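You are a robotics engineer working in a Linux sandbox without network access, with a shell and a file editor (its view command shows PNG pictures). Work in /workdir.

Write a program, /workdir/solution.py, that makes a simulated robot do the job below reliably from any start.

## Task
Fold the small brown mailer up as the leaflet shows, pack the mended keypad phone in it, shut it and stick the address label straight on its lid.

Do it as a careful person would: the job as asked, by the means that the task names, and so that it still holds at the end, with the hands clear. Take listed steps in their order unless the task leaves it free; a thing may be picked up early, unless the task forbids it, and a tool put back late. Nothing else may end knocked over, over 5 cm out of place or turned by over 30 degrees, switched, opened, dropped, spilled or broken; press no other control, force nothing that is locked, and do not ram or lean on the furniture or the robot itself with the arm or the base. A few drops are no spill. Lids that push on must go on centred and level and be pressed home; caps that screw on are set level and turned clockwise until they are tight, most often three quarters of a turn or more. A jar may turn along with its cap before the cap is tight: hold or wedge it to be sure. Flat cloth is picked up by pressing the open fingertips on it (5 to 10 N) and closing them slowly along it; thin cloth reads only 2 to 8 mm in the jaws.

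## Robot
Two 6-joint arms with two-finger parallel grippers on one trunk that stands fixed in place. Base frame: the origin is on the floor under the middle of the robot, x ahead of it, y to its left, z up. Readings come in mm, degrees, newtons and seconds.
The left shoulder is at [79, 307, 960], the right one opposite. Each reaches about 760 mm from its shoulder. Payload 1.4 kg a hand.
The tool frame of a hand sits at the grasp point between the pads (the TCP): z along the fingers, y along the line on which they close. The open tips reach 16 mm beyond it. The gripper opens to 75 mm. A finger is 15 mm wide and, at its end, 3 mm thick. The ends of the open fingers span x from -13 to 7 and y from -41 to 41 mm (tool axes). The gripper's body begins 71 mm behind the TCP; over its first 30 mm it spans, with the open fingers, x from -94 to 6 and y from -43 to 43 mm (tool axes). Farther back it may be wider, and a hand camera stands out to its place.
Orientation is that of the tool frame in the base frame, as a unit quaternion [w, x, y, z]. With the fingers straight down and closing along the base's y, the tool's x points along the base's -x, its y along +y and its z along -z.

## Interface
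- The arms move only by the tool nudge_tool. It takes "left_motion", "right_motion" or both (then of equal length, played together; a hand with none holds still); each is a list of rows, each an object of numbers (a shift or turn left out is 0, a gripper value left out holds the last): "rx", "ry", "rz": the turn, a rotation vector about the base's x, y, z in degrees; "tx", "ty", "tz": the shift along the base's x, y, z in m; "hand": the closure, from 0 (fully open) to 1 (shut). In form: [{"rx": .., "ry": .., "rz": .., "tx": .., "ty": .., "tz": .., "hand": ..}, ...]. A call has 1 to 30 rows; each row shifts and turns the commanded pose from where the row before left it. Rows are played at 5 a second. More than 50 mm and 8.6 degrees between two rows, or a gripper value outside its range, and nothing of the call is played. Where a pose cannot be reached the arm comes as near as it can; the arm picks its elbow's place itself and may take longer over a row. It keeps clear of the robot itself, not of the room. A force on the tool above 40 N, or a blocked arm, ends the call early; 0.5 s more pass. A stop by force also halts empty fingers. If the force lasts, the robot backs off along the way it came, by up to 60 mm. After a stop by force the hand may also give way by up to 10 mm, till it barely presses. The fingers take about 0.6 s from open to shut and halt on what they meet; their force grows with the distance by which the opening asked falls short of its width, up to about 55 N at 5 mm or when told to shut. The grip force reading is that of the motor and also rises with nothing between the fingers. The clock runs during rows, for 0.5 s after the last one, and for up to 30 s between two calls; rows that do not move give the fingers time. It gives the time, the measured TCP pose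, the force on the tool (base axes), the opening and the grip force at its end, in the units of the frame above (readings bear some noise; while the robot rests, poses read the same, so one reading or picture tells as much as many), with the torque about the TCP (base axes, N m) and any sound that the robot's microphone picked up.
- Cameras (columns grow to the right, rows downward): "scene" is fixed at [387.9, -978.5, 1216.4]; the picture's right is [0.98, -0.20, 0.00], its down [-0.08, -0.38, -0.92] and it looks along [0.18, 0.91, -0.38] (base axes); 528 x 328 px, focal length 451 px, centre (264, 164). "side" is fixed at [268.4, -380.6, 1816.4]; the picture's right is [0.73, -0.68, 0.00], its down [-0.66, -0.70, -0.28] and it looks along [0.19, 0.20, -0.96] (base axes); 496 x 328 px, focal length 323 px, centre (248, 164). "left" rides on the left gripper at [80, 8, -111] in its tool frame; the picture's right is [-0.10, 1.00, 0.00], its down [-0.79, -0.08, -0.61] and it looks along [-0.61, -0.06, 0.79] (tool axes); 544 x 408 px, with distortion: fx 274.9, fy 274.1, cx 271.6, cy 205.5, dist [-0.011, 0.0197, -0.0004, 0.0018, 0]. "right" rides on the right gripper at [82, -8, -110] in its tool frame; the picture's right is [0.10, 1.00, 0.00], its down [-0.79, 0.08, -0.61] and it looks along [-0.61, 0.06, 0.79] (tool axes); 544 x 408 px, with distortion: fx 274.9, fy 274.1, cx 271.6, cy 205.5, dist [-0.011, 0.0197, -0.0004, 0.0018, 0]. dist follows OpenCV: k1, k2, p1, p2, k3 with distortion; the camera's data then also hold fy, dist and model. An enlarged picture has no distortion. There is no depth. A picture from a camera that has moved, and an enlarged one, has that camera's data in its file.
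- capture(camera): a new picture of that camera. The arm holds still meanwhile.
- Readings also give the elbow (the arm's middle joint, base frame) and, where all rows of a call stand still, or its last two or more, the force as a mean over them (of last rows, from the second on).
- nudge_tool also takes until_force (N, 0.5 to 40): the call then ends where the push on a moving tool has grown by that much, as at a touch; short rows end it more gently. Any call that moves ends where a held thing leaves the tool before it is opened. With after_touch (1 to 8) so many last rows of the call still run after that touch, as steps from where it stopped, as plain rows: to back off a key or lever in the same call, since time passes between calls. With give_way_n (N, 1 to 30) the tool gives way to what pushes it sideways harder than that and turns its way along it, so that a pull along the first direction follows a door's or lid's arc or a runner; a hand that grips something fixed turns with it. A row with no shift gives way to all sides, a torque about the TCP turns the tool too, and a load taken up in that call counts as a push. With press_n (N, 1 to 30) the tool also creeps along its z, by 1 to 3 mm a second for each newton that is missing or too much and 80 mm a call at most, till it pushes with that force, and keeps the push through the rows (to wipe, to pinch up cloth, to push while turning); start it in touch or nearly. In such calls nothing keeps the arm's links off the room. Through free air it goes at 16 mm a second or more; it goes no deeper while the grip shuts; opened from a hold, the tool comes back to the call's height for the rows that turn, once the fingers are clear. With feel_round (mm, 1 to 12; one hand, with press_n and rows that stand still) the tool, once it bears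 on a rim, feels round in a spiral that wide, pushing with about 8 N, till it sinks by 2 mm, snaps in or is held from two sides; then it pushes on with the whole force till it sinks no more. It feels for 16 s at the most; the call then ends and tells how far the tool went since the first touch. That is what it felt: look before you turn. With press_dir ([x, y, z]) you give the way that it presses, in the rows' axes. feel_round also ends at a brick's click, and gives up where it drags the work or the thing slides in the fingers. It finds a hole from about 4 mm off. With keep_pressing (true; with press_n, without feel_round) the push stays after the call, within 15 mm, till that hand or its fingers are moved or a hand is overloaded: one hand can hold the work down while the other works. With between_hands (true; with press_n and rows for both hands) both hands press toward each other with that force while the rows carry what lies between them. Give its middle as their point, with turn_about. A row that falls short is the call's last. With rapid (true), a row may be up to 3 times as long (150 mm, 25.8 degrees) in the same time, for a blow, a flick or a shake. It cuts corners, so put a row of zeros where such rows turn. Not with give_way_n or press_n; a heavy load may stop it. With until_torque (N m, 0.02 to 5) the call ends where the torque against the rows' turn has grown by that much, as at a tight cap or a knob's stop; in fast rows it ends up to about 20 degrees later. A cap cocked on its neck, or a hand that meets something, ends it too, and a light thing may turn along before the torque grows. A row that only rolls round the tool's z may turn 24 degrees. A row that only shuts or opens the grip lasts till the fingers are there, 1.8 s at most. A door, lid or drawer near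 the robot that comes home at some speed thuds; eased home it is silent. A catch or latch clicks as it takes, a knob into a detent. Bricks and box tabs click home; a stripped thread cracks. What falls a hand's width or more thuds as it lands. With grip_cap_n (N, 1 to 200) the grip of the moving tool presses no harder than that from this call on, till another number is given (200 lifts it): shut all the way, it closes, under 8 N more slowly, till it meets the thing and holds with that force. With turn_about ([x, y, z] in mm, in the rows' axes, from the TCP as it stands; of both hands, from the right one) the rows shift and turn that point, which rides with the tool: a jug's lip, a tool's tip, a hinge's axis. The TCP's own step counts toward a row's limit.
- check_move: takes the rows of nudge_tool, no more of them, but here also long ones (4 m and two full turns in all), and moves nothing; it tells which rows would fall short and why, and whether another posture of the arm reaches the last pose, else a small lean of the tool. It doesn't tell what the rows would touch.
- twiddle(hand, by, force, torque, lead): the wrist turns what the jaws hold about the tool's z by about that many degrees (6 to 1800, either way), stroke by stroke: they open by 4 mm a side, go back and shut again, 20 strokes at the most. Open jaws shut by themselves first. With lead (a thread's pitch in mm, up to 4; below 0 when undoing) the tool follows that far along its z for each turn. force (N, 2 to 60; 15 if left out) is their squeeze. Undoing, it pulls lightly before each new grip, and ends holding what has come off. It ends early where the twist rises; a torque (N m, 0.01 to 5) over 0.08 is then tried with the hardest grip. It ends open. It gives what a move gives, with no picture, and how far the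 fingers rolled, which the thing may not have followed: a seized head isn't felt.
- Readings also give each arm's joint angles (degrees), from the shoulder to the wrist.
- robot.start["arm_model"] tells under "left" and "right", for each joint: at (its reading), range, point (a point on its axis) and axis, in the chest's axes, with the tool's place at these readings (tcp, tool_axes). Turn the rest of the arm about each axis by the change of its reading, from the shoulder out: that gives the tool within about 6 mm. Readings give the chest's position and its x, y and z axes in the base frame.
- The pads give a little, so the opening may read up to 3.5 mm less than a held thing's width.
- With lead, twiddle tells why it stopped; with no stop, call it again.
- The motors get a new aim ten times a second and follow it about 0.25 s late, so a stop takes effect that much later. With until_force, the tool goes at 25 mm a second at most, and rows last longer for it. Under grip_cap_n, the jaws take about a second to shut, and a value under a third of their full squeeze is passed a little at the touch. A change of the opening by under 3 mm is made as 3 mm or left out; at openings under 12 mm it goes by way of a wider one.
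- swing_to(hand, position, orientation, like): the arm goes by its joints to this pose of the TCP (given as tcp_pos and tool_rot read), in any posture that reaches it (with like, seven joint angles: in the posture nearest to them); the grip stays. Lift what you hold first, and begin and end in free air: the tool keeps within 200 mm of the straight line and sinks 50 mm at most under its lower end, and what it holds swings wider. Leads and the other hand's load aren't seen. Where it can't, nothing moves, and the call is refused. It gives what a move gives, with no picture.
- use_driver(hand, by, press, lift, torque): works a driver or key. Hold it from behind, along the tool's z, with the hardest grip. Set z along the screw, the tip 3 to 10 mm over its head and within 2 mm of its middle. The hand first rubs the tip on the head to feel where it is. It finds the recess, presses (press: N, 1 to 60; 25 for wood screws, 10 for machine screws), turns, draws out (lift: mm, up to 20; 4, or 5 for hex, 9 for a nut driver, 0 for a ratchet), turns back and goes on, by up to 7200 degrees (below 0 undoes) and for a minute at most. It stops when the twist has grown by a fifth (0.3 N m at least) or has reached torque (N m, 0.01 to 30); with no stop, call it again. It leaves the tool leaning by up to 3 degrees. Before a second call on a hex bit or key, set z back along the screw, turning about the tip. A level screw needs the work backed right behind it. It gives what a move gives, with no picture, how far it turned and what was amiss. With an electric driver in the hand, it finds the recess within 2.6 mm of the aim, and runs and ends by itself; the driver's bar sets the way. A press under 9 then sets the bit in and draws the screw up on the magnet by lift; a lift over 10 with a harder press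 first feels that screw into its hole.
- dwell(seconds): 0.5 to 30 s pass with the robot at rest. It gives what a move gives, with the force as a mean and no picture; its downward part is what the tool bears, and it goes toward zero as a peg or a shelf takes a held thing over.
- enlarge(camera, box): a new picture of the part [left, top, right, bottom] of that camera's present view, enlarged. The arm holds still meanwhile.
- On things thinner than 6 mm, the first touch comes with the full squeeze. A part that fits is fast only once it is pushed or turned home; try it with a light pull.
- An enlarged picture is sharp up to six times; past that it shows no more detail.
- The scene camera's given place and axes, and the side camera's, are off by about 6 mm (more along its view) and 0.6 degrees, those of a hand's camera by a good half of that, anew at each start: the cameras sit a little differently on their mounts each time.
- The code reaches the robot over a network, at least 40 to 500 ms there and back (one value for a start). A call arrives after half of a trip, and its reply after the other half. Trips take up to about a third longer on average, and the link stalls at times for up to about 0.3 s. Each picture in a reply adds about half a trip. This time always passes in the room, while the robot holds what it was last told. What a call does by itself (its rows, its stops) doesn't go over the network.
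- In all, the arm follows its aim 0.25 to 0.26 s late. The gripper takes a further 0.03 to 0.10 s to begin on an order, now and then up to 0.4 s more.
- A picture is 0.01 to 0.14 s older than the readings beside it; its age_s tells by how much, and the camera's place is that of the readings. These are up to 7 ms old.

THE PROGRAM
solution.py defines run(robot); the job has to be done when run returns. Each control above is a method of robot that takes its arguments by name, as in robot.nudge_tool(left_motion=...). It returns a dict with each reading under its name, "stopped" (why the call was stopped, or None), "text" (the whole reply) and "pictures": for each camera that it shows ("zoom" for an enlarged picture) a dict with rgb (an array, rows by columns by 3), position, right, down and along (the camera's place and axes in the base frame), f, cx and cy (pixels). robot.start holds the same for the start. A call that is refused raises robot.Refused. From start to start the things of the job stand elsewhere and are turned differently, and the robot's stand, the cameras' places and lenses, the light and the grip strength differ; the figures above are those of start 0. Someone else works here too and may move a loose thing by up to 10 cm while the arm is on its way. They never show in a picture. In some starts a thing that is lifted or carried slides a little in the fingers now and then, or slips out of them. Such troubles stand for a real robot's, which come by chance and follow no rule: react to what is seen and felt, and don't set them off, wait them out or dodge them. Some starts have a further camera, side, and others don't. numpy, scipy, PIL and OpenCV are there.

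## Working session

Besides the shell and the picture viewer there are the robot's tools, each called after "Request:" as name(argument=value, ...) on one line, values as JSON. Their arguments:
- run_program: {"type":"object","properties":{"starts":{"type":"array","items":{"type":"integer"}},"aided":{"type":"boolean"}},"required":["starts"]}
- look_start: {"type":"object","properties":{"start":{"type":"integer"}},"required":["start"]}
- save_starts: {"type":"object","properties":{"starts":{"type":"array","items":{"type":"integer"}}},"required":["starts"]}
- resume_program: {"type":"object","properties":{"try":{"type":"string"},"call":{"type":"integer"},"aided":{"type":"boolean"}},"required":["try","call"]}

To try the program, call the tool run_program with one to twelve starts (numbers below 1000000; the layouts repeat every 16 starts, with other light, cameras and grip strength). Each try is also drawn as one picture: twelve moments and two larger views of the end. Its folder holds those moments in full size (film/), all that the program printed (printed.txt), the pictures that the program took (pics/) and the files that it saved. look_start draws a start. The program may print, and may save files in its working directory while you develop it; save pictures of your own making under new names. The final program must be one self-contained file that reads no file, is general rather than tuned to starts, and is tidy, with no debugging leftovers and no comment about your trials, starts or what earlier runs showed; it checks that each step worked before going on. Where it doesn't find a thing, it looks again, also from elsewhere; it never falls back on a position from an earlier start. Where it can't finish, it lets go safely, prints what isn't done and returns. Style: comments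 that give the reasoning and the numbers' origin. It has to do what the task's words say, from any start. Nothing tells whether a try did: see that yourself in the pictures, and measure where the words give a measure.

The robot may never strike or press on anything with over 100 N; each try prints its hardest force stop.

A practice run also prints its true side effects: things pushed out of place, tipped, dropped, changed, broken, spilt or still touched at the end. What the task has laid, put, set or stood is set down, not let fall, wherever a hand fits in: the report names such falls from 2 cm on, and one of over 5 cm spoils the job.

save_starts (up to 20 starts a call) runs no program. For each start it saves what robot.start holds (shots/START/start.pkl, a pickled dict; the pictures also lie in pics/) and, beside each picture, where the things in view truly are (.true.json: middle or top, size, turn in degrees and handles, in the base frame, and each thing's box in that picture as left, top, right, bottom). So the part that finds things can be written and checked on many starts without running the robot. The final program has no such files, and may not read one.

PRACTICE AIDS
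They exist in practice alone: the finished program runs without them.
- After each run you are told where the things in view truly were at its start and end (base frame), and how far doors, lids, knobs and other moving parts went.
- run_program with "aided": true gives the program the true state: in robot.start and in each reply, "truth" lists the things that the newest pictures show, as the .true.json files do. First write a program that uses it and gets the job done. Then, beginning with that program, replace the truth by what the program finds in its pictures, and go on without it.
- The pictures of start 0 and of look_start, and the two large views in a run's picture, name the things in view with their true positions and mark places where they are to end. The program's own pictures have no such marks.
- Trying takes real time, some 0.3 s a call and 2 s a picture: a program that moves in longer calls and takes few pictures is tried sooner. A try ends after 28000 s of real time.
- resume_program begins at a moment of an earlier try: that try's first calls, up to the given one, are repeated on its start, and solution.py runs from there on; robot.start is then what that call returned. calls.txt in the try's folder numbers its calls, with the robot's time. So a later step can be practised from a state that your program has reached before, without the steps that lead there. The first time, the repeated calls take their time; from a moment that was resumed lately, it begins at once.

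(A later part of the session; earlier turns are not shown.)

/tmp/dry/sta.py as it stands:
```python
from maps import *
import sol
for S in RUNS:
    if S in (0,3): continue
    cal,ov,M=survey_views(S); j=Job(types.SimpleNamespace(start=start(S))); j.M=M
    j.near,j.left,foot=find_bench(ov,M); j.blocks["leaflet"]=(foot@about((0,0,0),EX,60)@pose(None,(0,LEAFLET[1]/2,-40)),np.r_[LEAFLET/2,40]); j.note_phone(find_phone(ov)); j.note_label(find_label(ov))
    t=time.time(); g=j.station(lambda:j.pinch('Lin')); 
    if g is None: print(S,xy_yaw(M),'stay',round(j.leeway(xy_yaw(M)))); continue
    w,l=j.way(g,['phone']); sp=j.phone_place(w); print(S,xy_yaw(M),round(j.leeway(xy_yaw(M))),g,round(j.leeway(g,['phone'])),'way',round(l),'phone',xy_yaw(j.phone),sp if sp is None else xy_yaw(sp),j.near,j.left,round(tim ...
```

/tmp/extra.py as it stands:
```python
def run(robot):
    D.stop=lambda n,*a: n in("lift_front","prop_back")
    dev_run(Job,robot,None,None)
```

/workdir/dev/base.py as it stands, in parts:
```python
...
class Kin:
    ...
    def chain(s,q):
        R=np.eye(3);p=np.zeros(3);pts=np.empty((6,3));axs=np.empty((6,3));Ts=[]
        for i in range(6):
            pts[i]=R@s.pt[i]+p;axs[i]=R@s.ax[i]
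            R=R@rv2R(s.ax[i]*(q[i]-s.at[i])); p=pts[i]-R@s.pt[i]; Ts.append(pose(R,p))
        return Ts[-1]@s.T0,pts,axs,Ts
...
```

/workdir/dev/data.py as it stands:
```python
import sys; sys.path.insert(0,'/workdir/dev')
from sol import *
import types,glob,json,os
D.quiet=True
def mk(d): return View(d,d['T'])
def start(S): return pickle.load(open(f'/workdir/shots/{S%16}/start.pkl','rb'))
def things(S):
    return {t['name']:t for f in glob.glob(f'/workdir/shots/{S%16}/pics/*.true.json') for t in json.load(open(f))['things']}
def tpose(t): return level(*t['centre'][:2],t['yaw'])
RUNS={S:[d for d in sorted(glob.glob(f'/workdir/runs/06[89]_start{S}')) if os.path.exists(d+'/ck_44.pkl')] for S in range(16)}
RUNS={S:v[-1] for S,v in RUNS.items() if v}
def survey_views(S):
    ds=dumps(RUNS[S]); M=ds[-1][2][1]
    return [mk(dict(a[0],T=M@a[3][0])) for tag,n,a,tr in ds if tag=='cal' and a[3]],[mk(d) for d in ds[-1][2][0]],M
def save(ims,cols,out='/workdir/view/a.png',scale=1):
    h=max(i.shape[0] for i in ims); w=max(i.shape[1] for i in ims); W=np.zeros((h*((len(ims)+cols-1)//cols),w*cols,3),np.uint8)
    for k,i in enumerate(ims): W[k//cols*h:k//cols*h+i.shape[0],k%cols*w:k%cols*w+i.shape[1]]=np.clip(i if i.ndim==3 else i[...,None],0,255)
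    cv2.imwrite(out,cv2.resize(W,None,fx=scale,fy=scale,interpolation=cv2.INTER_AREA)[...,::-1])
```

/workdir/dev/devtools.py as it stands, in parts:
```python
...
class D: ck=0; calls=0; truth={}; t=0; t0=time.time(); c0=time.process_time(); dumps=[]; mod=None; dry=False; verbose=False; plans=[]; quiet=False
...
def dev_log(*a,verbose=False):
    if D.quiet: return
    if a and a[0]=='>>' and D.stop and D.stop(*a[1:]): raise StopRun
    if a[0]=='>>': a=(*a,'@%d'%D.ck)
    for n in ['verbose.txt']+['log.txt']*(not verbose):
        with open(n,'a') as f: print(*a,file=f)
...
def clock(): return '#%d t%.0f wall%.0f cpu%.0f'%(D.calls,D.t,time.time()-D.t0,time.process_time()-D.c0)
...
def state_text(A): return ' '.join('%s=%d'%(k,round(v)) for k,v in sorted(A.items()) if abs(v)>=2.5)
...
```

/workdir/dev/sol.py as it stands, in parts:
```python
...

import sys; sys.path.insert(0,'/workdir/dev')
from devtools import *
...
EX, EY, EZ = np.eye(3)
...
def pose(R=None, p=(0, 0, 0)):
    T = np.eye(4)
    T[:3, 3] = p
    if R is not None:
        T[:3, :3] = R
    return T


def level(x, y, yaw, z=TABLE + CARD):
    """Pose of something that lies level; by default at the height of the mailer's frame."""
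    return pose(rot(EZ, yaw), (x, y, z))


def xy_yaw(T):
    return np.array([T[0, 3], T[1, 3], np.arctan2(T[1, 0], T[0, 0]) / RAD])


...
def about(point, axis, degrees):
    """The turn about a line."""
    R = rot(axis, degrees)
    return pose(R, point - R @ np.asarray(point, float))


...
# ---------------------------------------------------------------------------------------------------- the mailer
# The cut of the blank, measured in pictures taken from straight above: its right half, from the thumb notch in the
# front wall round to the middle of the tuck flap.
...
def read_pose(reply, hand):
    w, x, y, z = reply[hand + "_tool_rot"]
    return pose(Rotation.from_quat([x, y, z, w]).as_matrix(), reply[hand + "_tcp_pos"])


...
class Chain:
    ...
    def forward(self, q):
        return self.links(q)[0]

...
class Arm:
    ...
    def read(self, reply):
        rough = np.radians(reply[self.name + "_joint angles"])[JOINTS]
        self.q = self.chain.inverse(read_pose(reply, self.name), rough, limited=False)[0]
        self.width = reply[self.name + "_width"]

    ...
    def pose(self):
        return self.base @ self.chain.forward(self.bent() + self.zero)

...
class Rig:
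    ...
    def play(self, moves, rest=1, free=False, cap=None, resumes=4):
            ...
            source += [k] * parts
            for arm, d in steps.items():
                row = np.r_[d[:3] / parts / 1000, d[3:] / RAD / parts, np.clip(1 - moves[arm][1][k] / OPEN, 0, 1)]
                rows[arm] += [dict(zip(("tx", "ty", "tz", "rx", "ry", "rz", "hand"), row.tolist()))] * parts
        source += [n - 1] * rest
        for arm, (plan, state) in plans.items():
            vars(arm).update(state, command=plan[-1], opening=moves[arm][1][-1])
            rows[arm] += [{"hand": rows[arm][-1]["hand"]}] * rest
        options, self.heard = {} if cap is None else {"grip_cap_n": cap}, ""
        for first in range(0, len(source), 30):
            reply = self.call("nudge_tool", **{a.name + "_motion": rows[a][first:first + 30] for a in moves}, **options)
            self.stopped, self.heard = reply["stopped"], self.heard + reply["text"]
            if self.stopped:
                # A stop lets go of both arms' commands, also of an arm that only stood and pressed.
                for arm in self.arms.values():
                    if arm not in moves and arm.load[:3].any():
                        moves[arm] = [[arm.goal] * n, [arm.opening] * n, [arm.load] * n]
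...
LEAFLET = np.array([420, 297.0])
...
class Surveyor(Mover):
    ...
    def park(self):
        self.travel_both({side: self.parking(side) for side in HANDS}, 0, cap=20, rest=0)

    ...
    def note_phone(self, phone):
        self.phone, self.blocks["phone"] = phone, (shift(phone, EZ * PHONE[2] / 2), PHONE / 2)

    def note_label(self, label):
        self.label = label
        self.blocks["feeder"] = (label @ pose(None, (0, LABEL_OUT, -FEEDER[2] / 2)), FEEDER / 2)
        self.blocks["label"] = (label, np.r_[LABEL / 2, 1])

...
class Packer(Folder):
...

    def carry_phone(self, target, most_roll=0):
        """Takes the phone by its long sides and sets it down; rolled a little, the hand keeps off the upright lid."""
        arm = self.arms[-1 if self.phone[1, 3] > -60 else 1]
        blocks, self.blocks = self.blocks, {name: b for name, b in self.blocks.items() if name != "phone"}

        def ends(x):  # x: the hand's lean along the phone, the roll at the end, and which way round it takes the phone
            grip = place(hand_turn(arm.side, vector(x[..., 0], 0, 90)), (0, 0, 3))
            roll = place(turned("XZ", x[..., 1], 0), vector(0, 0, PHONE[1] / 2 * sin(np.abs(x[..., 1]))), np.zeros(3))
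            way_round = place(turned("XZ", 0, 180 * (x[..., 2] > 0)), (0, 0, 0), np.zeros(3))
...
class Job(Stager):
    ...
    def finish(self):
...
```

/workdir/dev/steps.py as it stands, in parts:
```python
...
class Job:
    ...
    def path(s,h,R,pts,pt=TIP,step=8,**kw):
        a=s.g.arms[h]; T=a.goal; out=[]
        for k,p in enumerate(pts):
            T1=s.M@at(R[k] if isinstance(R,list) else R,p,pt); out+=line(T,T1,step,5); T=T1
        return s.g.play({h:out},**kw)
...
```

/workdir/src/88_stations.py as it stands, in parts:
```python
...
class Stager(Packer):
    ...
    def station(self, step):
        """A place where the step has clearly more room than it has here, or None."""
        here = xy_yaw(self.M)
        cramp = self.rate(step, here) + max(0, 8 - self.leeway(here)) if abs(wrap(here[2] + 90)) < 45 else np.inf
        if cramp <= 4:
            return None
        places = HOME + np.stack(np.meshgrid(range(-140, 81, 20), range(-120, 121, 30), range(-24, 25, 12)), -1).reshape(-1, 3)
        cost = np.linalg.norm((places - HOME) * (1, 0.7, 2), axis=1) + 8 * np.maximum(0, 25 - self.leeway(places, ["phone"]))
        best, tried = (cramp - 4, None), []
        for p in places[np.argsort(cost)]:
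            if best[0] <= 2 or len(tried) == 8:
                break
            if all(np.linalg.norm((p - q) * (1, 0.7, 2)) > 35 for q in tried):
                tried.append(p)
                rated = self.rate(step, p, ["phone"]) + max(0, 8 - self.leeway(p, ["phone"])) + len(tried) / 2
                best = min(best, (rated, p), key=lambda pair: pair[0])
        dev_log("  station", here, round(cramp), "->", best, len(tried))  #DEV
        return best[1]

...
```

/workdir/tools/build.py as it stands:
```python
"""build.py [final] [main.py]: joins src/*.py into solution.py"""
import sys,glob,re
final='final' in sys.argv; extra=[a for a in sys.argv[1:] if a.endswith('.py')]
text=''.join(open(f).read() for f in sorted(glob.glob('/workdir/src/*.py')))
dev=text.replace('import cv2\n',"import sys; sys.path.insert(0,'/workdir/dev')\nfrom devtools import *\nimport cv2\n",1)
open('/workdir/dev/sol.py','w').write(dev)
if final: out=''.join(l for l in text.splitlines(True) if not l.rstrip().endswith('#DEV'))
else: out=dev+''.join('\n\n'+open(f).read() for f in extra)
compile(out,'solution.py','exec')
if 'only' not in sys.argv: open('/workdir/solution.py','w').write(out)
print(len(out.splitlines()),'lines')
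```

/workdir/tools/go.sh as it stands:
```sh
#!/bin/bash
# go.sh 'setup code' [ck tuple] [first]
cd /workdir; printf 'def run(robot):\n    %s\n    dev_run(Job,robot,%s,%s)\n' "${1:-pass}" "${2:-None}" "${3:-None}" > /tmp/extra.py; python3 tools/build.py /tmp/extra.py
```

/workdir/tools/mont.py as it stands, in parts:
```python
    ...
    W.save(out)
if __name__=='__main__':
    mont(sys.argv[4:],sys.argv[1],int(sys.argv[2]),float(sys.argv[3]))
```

```bash
cd /workdir && sed -i 's/here, round(cramp), "->"/here, np.round(cramp), "->"/' src/88_stations.py && tools/go.sh 'D.stop=lambda n,*a: n in("lift_front","prop_back")' && cd /tmp/dry && python3 sta.py
```

```text
2017 lines
1 [ 440.   -67.1 -162.9] 2 [410  10 -88] 74 way 20 phone [363.1 220.5  10.6] [312. 250.  60.] 262.0 300.0 0.2
2 [383.6  15.4 116.1] 12 [350  40 -64] 24 way 14 phone [406.4 241.5  22.4] [575. 295.   0.] 150.0 344.0 0.3
4 [458.4  98.8 -96. ] stay 18
5 [499.9 -24.2 -52.7] 0 [410  10 -88] 57 way 20 phone [359.2 228.9 -33.4] [606. 250. 120.] 286.0 304.0 0.2
6 [471.6  54.7 -85.8] 4 [410  10 -88] 28 way 28 phone [525.5 274.5 -12.5] [522. 310.   0.] 322.0 352.0 0.2
8 [485.  112.3 -97.8] stay 9
9 [ 431.8  129.7 -107.9] stay 2
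11 [ 430.6   61.3 -173.1] 22 [410  10 -88] 60 way 21 phone [470.  309.5 -44. ] None 278.0 392.0 0.2
12 [ 444.6   24.1 -177.4] 38 [410  10 -88] 62 way 25 phone [469.7 293.9  -2.5] None 278.0 348.0 0.2
13 [ 321.1  -11.5 -102.1] stay 23
15 [423.6 121.3 -48.9] stay 4
```

Request:
run_program(starts=[2,5,11,9], aided=true)

```text
start 2: the program ran to its end; ended at 112 s after 56 calls; force stops 0; side effects: none; picture: runs/070_start2/film.png
truly, at the start (base frame, mm): small brown mailer middle [384.0, 17.0, 741.0], turned 117.0 degrees; mended keypad phone middle [402.0, 243.0, 748.0], turned -157.0 degrees; small brown mailer inside top [380.0, 15.0, 743.0], turned 117.0 degrees; address label middle [354.0, -321.0, 815.0], turned -101.0 degrees; small brown mailer right wall top middle [319.0, 147.0, 741.0], turned to 0.0 degrees (shut 90.0, open 0.0); small brown mailer right front ear middle [402.0, 153.0, 741.0], turned to -0.0 degrees (shut 90.0, open 0.0); small brown mailer right inner wall middle [307.0, 171.0, 741.0], turned to 0.0 degrees (shut 90.0, open 0.0); small brown mailer right outer wall middle [331.0, 122.0, 741.0], turned to 0.0 degrees (shut 90.0, open 0.0); small brown mailer right back ear middle [264.0, 84.0, 741.0], turned to 0.0 degrees (shut 90.0, open 0.0); small brown mailer front wall middle [453.0, 52.0, 741.0], turned to 0.0 degrees (shut 90.0, open 0.0); small brown mailer lid middle [246.0, -52.0, 741.0], turned to -0.0 degrees (shut 90.0, open 0.0); small brown mailer left lid wing middle [289.0, -141.0, 741.0], turned to 0.0 degrees (shut 90.0, open 0.0); small brown mailer tuck flap middle [181.0, -85.0, 741.0], turned to -0.0 degrees (shut 90.0, open 0.0); small brown mailer back wall middle [314.0,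 -18.0, 741.0], turned to -0.0 degrees (shut 90.0, open 0.0); small brown mailer left back ear middle [366.0, -118.0, 741.0], turned to 0.0 degrees (shut 90.0, open 0.0); small brown mailer right lid wing middle [200.0, 36.0, 741.0], turned to 0.0 degrees (shut 90.0, open 0.0)
truly, at the end (base frame, mm): small brown mailer middle [384.0, 17.0, 741.0], turned 117.0 degrees; mended keypad phone middle [565.0, 297.0, 748.0], turned -179.0 degrees; small brown mailer inside top [380.0, 15.0, 743.0], turned 117.0 degrees; address label middle [354.0, -321.0, 815.0], turned -101.0 degrees; small brown mailer lid middle [246.0, -52.0, 741.0], turned to -0.0 degrees (shut 90.0, open 0.0); small brown mailer back wall middle [314.0, -18.0, 741.0], turned to -0.0 degrees (shut 90.0, open 0.0); small brown mailer left lid wing middle [289.0, -141.0, 741.0], turned to 0.0 degrees (shut 90.0, open 0.0); small brown mailer left back ear middle [366.0, -118.0, 741.0], turned to 0.0 degrees (shut 90.0, open 0.0); small brown mailer tuck flap middle [181.0, -85.0, 741.0], turned to -0.0 degrees (shut 90.0, open 0.0); small brown mailer right lid wing middle [200.0, 36.0, 741.0], turned to 0.0 degrees (shut 90.0, open 0.0); small brown mailer right back ear middle [264.0, 84.0, 741.0], turned to 0.0 degrees (shut 90.0, open 0.0); small brown mailer right front ear middle [402.0, 153.0, 741.0], turned to -0.0 degrees (shut 90.0, open 0.0); small brown mailer left outer wall middle [437.0, -88.0, 741.0], turned to -0.0 degrees (shut 90.0, open 0.0); small brown mailer left wall top middle [449.0, -112.0, 741.0], turned to 0.0 degrees (shut 90.0, open 0.0); small brown mailer right outer wall middle [331.0, 122.0, 741.0], turned to 0.0 degrees (shut 90.0, open 0.0); small brown mailer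 left inner wall middle [461.0, -136.0, 741.0], turned to 0.0 degrees (shut 90.0, open 0.0)
truly, parts that move: small brown mailer right wall top turns from 90 (shut) to 0 (open) degrees: 0 at the start, 0 to 0 on the way, 0 at the end; small brown mailer right front ear turns from 90 (shut) to 0 (open) degrees: -0 at the start, -0 to -0 on the way, -0 at the end; small brown mailer right inner wall turns from 90 (shut) to 0 (open) degrees: 0 at the start, 0 to 0 on the way, 0 at the end; small brown mailer right outer wall turns from 90 (shut) to 0 (open) degrees: 0 at the start, 0 to 0 on the way, 0 at the end; small brown mailer right back ear turns from 90 (shut) to 0 (open) degrees: 0 at the start, 0 to 0 on the way, 0 at the end; small brown mailer front wall turns from 90 (shut) to 0 (open) degrees: 0 at the start, 0 to 0 on the way, 0 at the end; small brown mailer lid turns from 90 (shut) to 0 (open) degrees: -0 at the start, -0 to -0 on the way, -0 at the end; small brown mailer left lid wing turns from 90 (shut) to 0 (open) degrees: 0 at the start, 0 to 0 on the way, 0 at the end

start 5: the program ran to its end; ended at 86 s after 48 calls; force stops 0; side effects: none; picture: runs/070_start5/film.png
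truly, at the start (base frame, mm): small brown mailer middle [496.0, -34.0, 741.0], turned -54.0 degrees; mended keypad phone middle [360.0, 221.0, 748.0], turned 146.0 degrees; small brown mailer inside top [500.0, -32.0, 743.0], turned -54.0 degrees; address label middle [480.0, -381.0, 815.0], turned -72.0 degrees; small brown mailer left front ear middle [368.0, 12.0, 741.0], turned to -0.0 degrees (shut 90.0, open 0.0); small brown mailer left inner wall middle [395.0, 104.0, 741.0], turned to 0.0 degrees (shut 90.0, open 0.0); small brown mailer left wall top middle [411.0, 83.0, 741.0], turned to 0.0 degrees (shut 90.0, open 0.0); small brown mailer left outer wall middle [427.0, 61.0, 741.0], turned to 0.0 degrees (shut 90.0, open 0.0); small brown mailer front wall middle [434.0, -80.0, 741.0], turned to 0.0 degrees (shut 90.0, open 0.0); small brown mailer left back ear middle [491.0, 103.0, 741.0], turned to 0.0 degrees (shut 90.0, open 0.0); label feeder middle [516.0, -370.0, 777.0], turned -72.0 degrees; small brown mailer back wall middle [559.0, 12.0, 741.0], turned to -0.0 degrees (shut 90.0, open 0.0); small brown mailer left lid wing middle [564.0, 138.0, 741.0], turned to 0.0 degrees (shut 90.0, open 0.0); small brown mailer right front ear middle [501.0, -171.0, 741.0], turned to -0.0 degrees (shut 90.0, open 0.0); small brown mailer lid middle [621.0, 57.0, 741.0], turned to -0.0 degrees (shut 90.0, open 0.0); small brown mailer right outer wall middle [566.0, -129.0, 741.0], turned to 0.0 degrees (shut 90.0, open 0.0)
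truly, at the end (base frame, mm): small brown mailer middle [496.0, -34.0, 741.0], turned -54.0 degrees; mended keypad phone middle [360.0, 221.0, 748.0], turned 146.0 degrees; small brown mailer inside top [500.0, -32.0, 743.0], turned -54.0 degrees; address label middle [480.0, -381.0, 815.0], turned -72.0 degrees; small brown mailer left outer wall middle [427.0, 61.0, 741.0], turned to 0.0 degrees (shut 90.0, open 0.0); small brown mailer left back ear middle [491.0, 103.0, 741.0], turned to 0.0 degrees (shut 90.0, open 0.0); small brown mailer left wall top middle [411.0, 83.0, 741.0], turned to 0.0 degrees (shut 90.0, open 0.0); small brown mailer left inner wall middle [395.0, 104.0, 741.0], turned to 0.0 degrees (shut 90.0, open 0.0); small brown mailer back wall middle [559.0, 12.0, 741.0], turned to -0.0 degrees (shut 90.0, open 0.0); small brown mailer left front ear middle [368.0, 12.0, 741.0], turned to -0.0 degrees (shut 90.0, open 0.0); small brown mailer left lid wing middle [564.0, 138.0, 741.0], turned to 0.0 degrees (shut 90.0, open 0.0); small brown mailer front wall middle [434.0, -80.0, 741.0], turned to 0.0 degrees (shut 90.0, open 0.0); small brown mailer lid middle [621.0, 57.0, 741.0], turned to -0.0 degrees (shut 90.0, open 0.0); small brown mailer right back ear middle [625.0, -80.0, 741.0], turned to 0.0 degrees (shut 90.0, open 0.0); small brown mailer right outer wall middle [566.0, -129.0, 741.0], turned to 0.0 degrees (shut 90.0, open 0.0); small brown mailer tuck flap middle [680.0, 100.0, 741.0], turned to 0.0 degrees (shut 90.0, open 0.0)
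truly, parts that move: small brown mailer left front ear turns from 90 (shut) to 0 (open) degrees: -0 at the start, -0 to -0 on the way, -0 at the end; small brown mailer left inner wall turns from 90 (shut) to 0 (open) degrees: 0 at the start, 0 to 0 on the way, 0 at the end; small brown mailer left wall top turns from 90 (shut) to 0 (open) degrees: 0 at the start, 0 to 0 on the way, 0 at the end; small brown mailer left outer wall turns from 90 (shut) to 0 (open) degrees: 0 at the start, 0 to 0 on the way, 0 at the end; small brown mailer front wall turns from 90 (shut) to 0 (open) degrees: 0 at the start, 0 to 0 on the way, 0 at the end; small brown mailer left back ear turns from 90 (shut) to 0 (open) degrees: 0 at the start, 0 to 0 on the way, 0 at the end; small brown mailer back wall turns from 90 (shut) to 0 (open) degrees: -0 at the start, -0 to -0 on the way, -0 at the end; small brown mailer left lid wing turns from 90 (shut) to 0 (open) degrees: 0 at the start, 0 to 0 on the way, 0 at the end

start 11: the program ran to its end; ended at 107 s after 53 calls; force stops 0; side effects: none; picture: runs/070_start11/film.png
truly, at the start (base frame, mm): small brown mailer middle [429.0, 67.0, 741.0], turned -172.0 degrees; mended keypad phone middle [463.0, 317.0, 748.0], turned 137.0 degrees; small brown mailer inside top [430.0, 63.0, 743.0], turned -172.0 degrees; address label middle [558.0, -243.0, 815.0], turned -70.0 degrees; small brown mailer tuck flap middle [460.0, -159.0, 741.0], turned to 0.0 degrees (shut 90.0, open 0.0); small brown mailer right lid wing middle [352.0, -101.0, 741.0], turned to 0.0 degrees (shut 90.0, open 0.0); label feeder middle [594.0, -230.0, 777.0], turned -70.0 degrees
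truly, at the end (base frame, mm): small brown mailer middle [428.0, 48.0, 741.0], turned -165.0 degrees; mended keypad phone middle [463.0, 317.0, 748.0], turned 137.0 degrees; small brown mailer inside top [429.0, 45.0, 743.0], turned -165.0 degrees; address label middle [558.0, -243.0, 815.0], turned -70.0 degrees; small brown mailer front wall middle [408.0, 123.0, 742.0], turned to 0.0 degrees (shut 90.0, open 0.0); small brown mailer right front ear middle [299.0, 93.0, 742.0], turned to 0.0 degrees (shut 90.0, open 0.0); small brown mailer right outer wall middle [315.0, 18.0, 742.0], turned to 0.0 degrees (shut 90.0, open 0.0); small brown mailer right wall top middle [288.0, 11.0, 742.0], turned to -0.0 degrees (shut 90.0, open 0.0); small brown mailer back wall middle [449.0, -27.0, 741.0], turned to -0.0 degrees (shut 90.0, open 0.0); small brown mailer right back ear middle [339.0, -55.0, 742.0], turned to 0.0 degrees (shut 90.0, open 0.0); small brown mailer right inner wall middle [263.0, 4.0, 742.0], turned to -0.0 degrees (shut 90.0, open 0.0); small brown mailer left front ear middle [518.0, 152.0, 742.0], turned to 0.0 degrees (shut 90.0, open 0.0); small brown mailer left outer wall middle [542.0, 79.0, 742.0], turned to 0.0 degrees (shut 90.0, open 0.0); small brown mailer left wall top middle [568.0, 86.0, 742.0], turned to -0.0 degrees (shut 90.0, open 0.0); small brown mailer left back ear middle [558.0, 4.0, 742.0], turned to 0.0 degrees (shut 90.0, open 0.0); small brown mailer lid middle [469.0, -101.0, 741.0], turned to 0.0 degrees (shut 90.0, open 0.0)
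truly, parts that move: small brown mailer tuck flap turns from 90 (shut) to 0 (open) degrees: 0 at the start, 0 to 0 on the way, 0 at the end; small brown mailer right lid wing turns from 90 (shut) to 0 (open) degrees: 0 at the start, 0 to 0 on the way, 0 at the end; small brown mailer right front ear turns from 90 (shut) to 0 (open) degrees: -0 at the start, -0 to -0 on the way, 0 at the end; small brown mailer front wall turns from 90 (shut) to 0 (open) degrees: 0 at the start, 0 to 0 on the way, 0 at the end; small brown mailer right outer wall turns from 90 (shut) to 0 (open) degrees: -0 at the start, -0 to -0 on the way, 0 at the end; small brown mailer right wall top turns from 90 (shut) to 0 (open) degrees: -0 at the start, -0 to -0 on the way, -0 at the end; small brown mailer right inner wall turns from 90 (shut) to 0 (open) degrees: -0 at the start, -0 to -0 on the way, -0 at the end; small brown mailer right back ear turns from 90 (shut) to 0 (open) degrees: 0 at the start, 0 to 0 on the way, 0 at the end

start 9: the program ran to its end; ended at 104 s after 54 calls; force stops 0; side effects: none; picture: runs/070_start9/film.png
truly, at the start (base frame, mm): small brown mailer middle [444.0, 127.0, 741.0], turned -108.0 degrees; mended keypad phone middle [413.0, 360.0, 748.0], turned -151.0 degrees; small brown mailer inside top [447.0, 126.0, 743.0], turned -108.0 degrees; address label middle [382.0, -178.0, 815.0], turned -95.0 degrees; small brown mailer left front ear middle [406.0, 259.0, 741.0], turned to -0.0 degrees (shut 90.0, open 0.0); small brown mailer front wall middle [370.0, 152.0, 741.0], turned to 0.0 degrees (shut 90.0, open 0.0); small brown mailer right front ear middle [335.0, 44.0, 741.0], turned to -0.0 degrees (shut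 90.0, open 0.0); small brown mailer right inner wall middle [390.0, -36.0, 741.0], turned to 0.0 degrees (shut 90.0, open 0.0); small brown mailer right wall top middle [398.0, -10.0, 741.0], turned to 0.0 degrees (shut 90.0, open 0.0); small brown mailer right outer wall middle [407.0, 16.0, 741.0], turned to 0.0 degrees (shut 90.0, open 0.0); small brown mailer left outer wall middle [480.0, 239.0, 741.0], turned to 0.0 degrees (shut 90.0, open 0.0); small brown mailer left wall top middle [489.0, 265.0, 741.0], turned to 0.0 degrees (shut 90.0, open 0.0); label feeder middle [420.0, -181.0, 777.0], turned -95.0 degrees; small brown mailer left inner wall middle [497.0, 290.0, 741.0], turned to 0.0 degrees (shut 90.0, open 0.0); small brown mailer right back ear middle [481.0, -4.0, 741.0], turned to 0.0 degrees (shut 90.0, open 0.0); small brown mailer left back ear middle [552.0, 211.0, 741.0], turned to 0.0 degrees (shut 90.0, open 0.0)
truly, at the end (base frame, mm): small brown mailer middle [442.0, 121.0, 742.0], turned -108.0 degrees; mended keypad phone middle [413.0, 360.0, 748.0], turned -151.0 degrees; small brown mailer inside top [446.0, 120.0, 743.0], turned -108.0 degrees; address label middle [382.0, -178.0, 815.0], turned -95.0 degrees; small brown mailer front wall middle [369.0, 145.0, 742.0], turned to 0.0 degrees (shut 90.0, open 0.0); small brown mailer left front ear middle [405.0, 252.0, 742.0], turned to 0.0 degrees (shut 90.0, open 0.0); small brown mailer left outer wall middle [479.0, 233.0, 742.0], turned to -0.0 degrees (shut 90.0, open 0.0); label feeder middle [420.0, -181.0, 777.0], turned -95.0 degrees; small brown mailer left wall top middle [488.0, 258.0, 742.0], turned to 0.1 degrees (shut 90.0, open 0.0); small brown mailer back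 wall middle [517.0, 96.0, 742.0], turned to 0.0 degrees (shut 90.0, open 0.0); small brown mailer left inner wall middle [496.0, 284.0, 744.0], turned to 6.1 degrees (shut 90.0, open 0.0); small brown mailer left back ear middle [551.0, 205.0, 742.0], turned to 0.0 degrees (shut 90.0, open 0.0); small brown mailer right front ear middle [334.0, 37.0, 742.0], turned to 0.0 degrees (shut 90.0, open 0.0); small brown mailer right outer wall middle [406.0, 9.0, 742.0], turned to -0.0 degrees (shut 90.0, open 0.0); small brown mailer right wall top middle [397.0, -17.0, 741.0], turned to 0.0 degrees (shut 90.0, open 0.0); small brown mailer right back ear middle [480.0, -11.0, 742.0], turned to 0.0 degrees (shut 90.0, open 0.0)
truly, parts that move: small brown mailer left front ear turns from 90 (shut) to 0 (open) degrees: -0 at the start, -0 to -0 on the way, 0 at the end; small brown mailer front wall turns from 90 (shut) to 0 (open) degrees: 0 at the start, 0 to 0 on the way, 0 at the end; small brown mailer right front ear turns from 90 (shut) to 0 (open) degrees: -0 at the start, -0 to -0 on the way, 0 at the end; small brown mailer right inner wall turns from 90 (shut) to 0 (open) degrees: 0 at the start, 0 to 0 on the way, 0 at the end; small brown mailer right wall top turns from 90 (shut) to 0 (open) degrees: 0 at the start, 0 to 0 on the way, 0 at the end; small brown mailer right outer wall turns from 90 (shut) to 0 (open) degrees: 0 at the start, 0 to 0 on the way, -0 at the end; small brown mailer left outer wall turns from 90 (shut) to 0 (open) degrees: 0 at the start, -0.1 to 0 on the way, -0 at the end; small brown mailer left wall top turns from 90 (shut) to 0 (open) degrees: 0 at the start, 0 to 13 on the way, 0.1 at the end
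```

```bash
cd /workdir && for s in 5 11 9; do echo "== $s"; cut -c1-220 runs/070_start$s/verbose.txt | grep -v "blank fit\|anchored\|cal \[" | tail -16; done; tail -4 runs/070_start2/log.txt
```

```text
== 5
    job.finish()
    ~~~~~~~~~~^^
  File "solution.py", line 2005, in finish
    self.look()
    ~~~~~~~~~^^
  File "solution.py", line 1138, in look
    self.travel_both({side: self.viewpoint(arm) for side, arm in self.arms.items()}, 0, cap=20, rest=2)
    ~~~~~~~~~~~~~~~~^^^^^^^^^^^^^^^^^^^^^^^^^^^^^^^^^^^^^^^^^^^^^^^^^^^^^^^^^^^^^^^^^^^^^^^^^^^^^^^^^^^
  File "solution.py", line 748, in travel_both
    self.travel(self.arms[side], goals[side], opening, **options)
    ~~~~~~~~~~~^^^^^^^^^^^^^^^^^^^^^^^^^^^^^^^^^^^^^^^^^^^^^^^^^^
  File "solution.py", line 734, in travel
    raise Failed(f"no way for the {arm.name} hand")
<run_path>.Failed: no way for the right hand

END #48 t86 wall48 cpu4
== 11
    job.finish()
    ~~~~~~~~~~^^
  File "solution.py", line 2005, in finish
    self.look()
    ~~~~~~~~~^^
  File "solution.py", line 1138, in look
    self.travel_both({side: self.viewpoint(arm) for side, arm in self.arms.items()}, 0, cap=20, rest=2)
    ~~~~~~~~~~~~~~~~^^^^^^^^^^^^^^^^^^^^^^^^^^^^^^^^^^^^^^^^^^^^^^^^^^^^^^^^^^^^^^^^^^^^^^^^^^^^^^^^^^^
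  File "solution.py", line 748, in travel_both
    self.travel(self.arms[side], goals[side], opening, **options)
    ~~~~~~~~~~~^^^^^^^^^^^^^^^^^^^^^^^^^^^^^^^^^^^^^^^^^^^^^^^^^^
  File "solution.py", line 734, in travel
    raise Failed(f"no way for the {arm.name} hand")
<run_path>.Failed: no way for the right hand

END #53 t107 wall66 cpu5
== 9
    job.finish()
    ~~~~~~~~~~^^
  File "solution.py", line 2005, in finish
    self.look()
    ~~~~~~~~~^^
  File "solution.py", line 1138, in look
    self.travel_both({side: self.viewpoint(arm) for side, arm in self.arms.items()}, 0, cap=20, rest=2)
    ~~~~~~~~~~~~~~~~^^^^^^^^^^^^^^^^^^^^^^^^^^^^^^^^^^^^^^^^^^^^^^^^^^^^^^^^^^^^^^^^^^^^^^^^^^^^^^^^^^^
  File "solution.py", line 748, in travel_both
    self.travel(self.arms[side], goals[side], opening, **options)
    ~~~~~~~~~~~^^^^^^^^^^^^^^^^^^^^^^^^^^^^^^^^^^^^^^^^^^^^^^^^^^
  File "solution.py", line 734, in travel
    raise Failed(f"no way for the {arm.name} hand")
<run_path>.Failed: no way for the right hand

END #54 t104 wall60 cpu4
    raise Failed(f"no way for the {arm.name} hand")
<run_path>.Failed: no way for the left hand

END #56 t111 wall62 cpu4
```

```bash
cd /workdir && for s in 2 5 11 9; do echo "== $s"; cut -c1-200 runs/070_start$s/verbose.txt | grep -v "blank fit\|anchored\|cal \[" | sed -n '/bench [0-9]*\.0/,/Traceback\|File/p' | head -20; done
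cat > dev/fake.py <<'E'
"""Dry run: a perfect robot, and a look that takes every step as done."""
import sys; sys.path.insert(0,'/workdir/dev')
from data import *
import sol
class Fake:
    class Refused(Exception): pass
    def __init__(s,S): s.start=start(S); s.w={'left':75.,'right':75.}; s.job=None; s.t=0; s.thing=3.; s.rows=0
    def reply(s):
        r={'stopped':None,'text':'heard: click','t':s.t}
        for a in s.job.arms.values():
            q=getattr(a,'goal_q',a.q); T=a.chain.forward(q); x,y,z,w=Rotation.from_matrix(T[:3,:3]).as_quat()
            r.update({a.name+'_tcp_pos':T[:3,3],a.name+'_tool_rot':[w,x,y,z],a.name+'_joint angles':np.insert(np.degrees(q),2,0),a.name+'_width':s.w[a.name]})
        return r
    def nudge_tool(s,**k):
        names=[f.name for f in traceback.extract_stack()]
        for h in s.w:
            if h+'_motion' in k:
                rows=k[h+'_motion']; assert 1<=len(rows)<=30 and all(np.isfinite(list(r.values())).all() for r in rows); n=len(rows)
                s.w[h]=max(75*(1-rows[-1]['hand']),48 if 'carry_phone' in names else 66*(s.w[h]>70 and k.get('grip_cap_n')==6))
        s.t+=n*.2+.5; return s.reply()
    def dwell(s,seconds): s.t+=seconds; return s.reply()
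    def swing_to(s,**k): return s.reply()
    def capture(s,camera): return {'pictures':{camera:s.start['pictures'][camera]}}
    def enlarge(s,camera,box): return {'pictures':{'zoom':s.start['pictures'][camera]}}
def dry(S,near=None):
    r=Fake(S); j=Job(r); r.job=j; th=things(S); D.dry=True; D.quiet=False
    j.M=tpose(th['small brown mailer']); P=tpose(th['mended keypad phone']); P[2,3]=740; j.note_phone(P); L=tpose(th['address label']); L[2,3]=815; j.note_label(L)
    j.near,j.left,*f=BENCH[S%16]; j.blocks["leaflet"]=(level(*f,740)@about((0,0,0),EX,60)@pose(None,(0,LEAFLET[1]/2,-40)),np.r_[LEAFLET/2,40])
    for a in j.arms.values(): a.learn=lambda:None
    return j
BENCH={1:(262,300,700,-50,-90),2:(182,344,603,5,-104),3:(174,248,634,-89,-98),4:(290,396,722,-23,-94),5:(286,308,726,-1,-98),6:(326,352,774,47,-88),8:(330,404,810,7,-86),9:(270,448,686,93,-94),11:(282,392,734,65,-92),12:(278,348,718,62,-84),13:(226,400,670,83,-86),15:(278,392,742,-48,-100)}
sol.dev_look=lambda job,views: sol.dev_log('[%s]'%clock(),xy_yaw(job.M).round(),state_text(job.angles))
sol.find_phone=lambda *a: None
if __name__=='__main__':
    for f in ('log.txt','verbose.txt'): open(f,'w')
    j=dry(int(sys.argv[1])); j.park(); j.finish()
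E
cd /tmp/dry; python3 /workdir/dev/fake.py 9 2>&1 | tail -5; tail -20 verbose.txt
```

```text
== 2
  bench 150.0 348.0 [ 602.6    0.8 -104. ] phone [405.3 241.9  22.5] label [ 352.5 -323.6 -102. ]
>> pinch Lin @45
  plan pinch left [-2] trunk 9 bench 19 reach 35
  station [383.8  15.3 116.2] inf -> (0.5, array([350,  40, -64])) 1
  phone clear -106 [575. 295.   0.] 17
  move phone [575. 295.   0.]
  plan carry_phone left [14  0  0] reach 10 bench 25 trunk 46
  phone width 47.7 [-0.6 -0.1 -0.5]
  plan viewpoint left [ 20  48 330] trunk 46 reach 59 own arm 93
  plan viewpoint right [ 20  48 330] trunk 46 reach 56 own arm 93
  route left other arm -35 travel_both
Traceback (most recent call last):
== 5
  bench 282.0 308.0 [722.2  -1.2 -98. ] phone [358.6 228.9 -33.4] label [ 488.2 -373.   -71.9]
>> pinch Lin @45
  plan pinch left [28] reach 9 bench 16 phone 23
  plan pinch left [0] bench 20 reach 26 trunk 46
  station [499.6 -24.3 -52.6] 8.0 -> (0.5, array([410,  10, -88])) 1
  phone clear -66 [602. 265. 150.] -2
  move phone [602. 265. 150.]
  plan carry_phone left [-12   0   0] reach -56 bench 20 trunk 46
  FAILED no room for the left hand (reach)
  plan viewpoint left [ 20  48 330] reach 30 trunk 46 own arm 99
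  plan viewpoint right [ 20  48 330] reach 28 trunk 46 own arm 99
  route right other arm -27 travel_both
Traceback (most recent call last):
== 11
  bench 278.0 392.0 [734.   73.4 -94. ] phone [468.6 310.5 -43.9] label [ 553.2 -250.   -71.5]
>> pinch Lin @45
  plan pinch left [0] bench 20 reach 26 trunk 46
  station [ 430.7   61.2 -173.1] inf -> (0.5, array([410,  10, -88])) 1
  phone clear 6 [463. 310.   0.] 19
  way 23
  plan plan_hold left [ 0 31 12 -2  0] bench 26 reach 45 trunk 46
  plan plan_hold right [ 0 31 12 92  0] reach 21 bench 26 trunk 46
  slid left [ 430.7   61.2 -173.1] [ 405.2   22.  -100.9] tip lag [-13.8   7.6  -3.4] 0.5277259255967582
  plan viewpoint left [ 20  48 330] trunk 46 reach 52 own arm 99
  plan viewpoint right [ 20  48 330] trunk 46 reach 49 own arm 99
  route right other arm -26 look
  route right other arm -32 travel_both
Traceback (most recent call last):
== 9
  bench 270.0 448.0 [686.   97.4 -94. ] phone [399.9 363.1  28.8] label [ 372.2 -178.2  -95.4]
>> pinch Lin @45
  plan pinch left [0] bench 20 phone 39 reach 41
  station [ 431.9  129.5 -108. ] 6.0 -> (np.float64(1.5894940457616542), None) 0
  plan pinch left [0] bench 20 phone 39 reach 41
  closed 64.2 [ 2.7 63.2 -0.4]
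  tilted 51.5 49.33764303267821
  plan viewpoint left [ 20  48 330] trunk 46 reach 50 Lin 99
  plan viewpoint right [ 20  48 330] reach 16 trunk 46 Lin 99
  route right other arm -34 travel_both
Traceback (most recent call last):
  File "/workdir/dev/sol.py", line 734, in travel
    raise Failed(f"no way for the {arm.name} hand")
sol.Failed: no way for the left hand
  plan pinch left [0] bench 20 reach 32 phone 38
  plan pinch left [0] bench 20 reach 36 trunk 46
  station [ 444.  127. -108.] 8.0 -> (0.5, array([410, 100, -64])) 1
  phone clear -42 [560. 400.   0.] 16
  move phone [560. 400.   0.]
  plan carry_phone left [13  0  0] reach 10 bench 26 trunk 46
  note#4 heard: click
  note#6 heard: click
  note#7 heard: click
  phone width 48 
  note#8 heard: click
  note#9 heard: click
  note#10 heard: click
  note#11 heard: click
  note#12 heard: click
  note#13 heard: click
  plan viewpoint left [ 20  48 330] trunk 46 reach 49 own arm 99
  plan viewpoint right [ 20  48 330] reach 11 trunk 46 own arm 99
  note#14 heard: click
  route left other arm -30 travel_both
```

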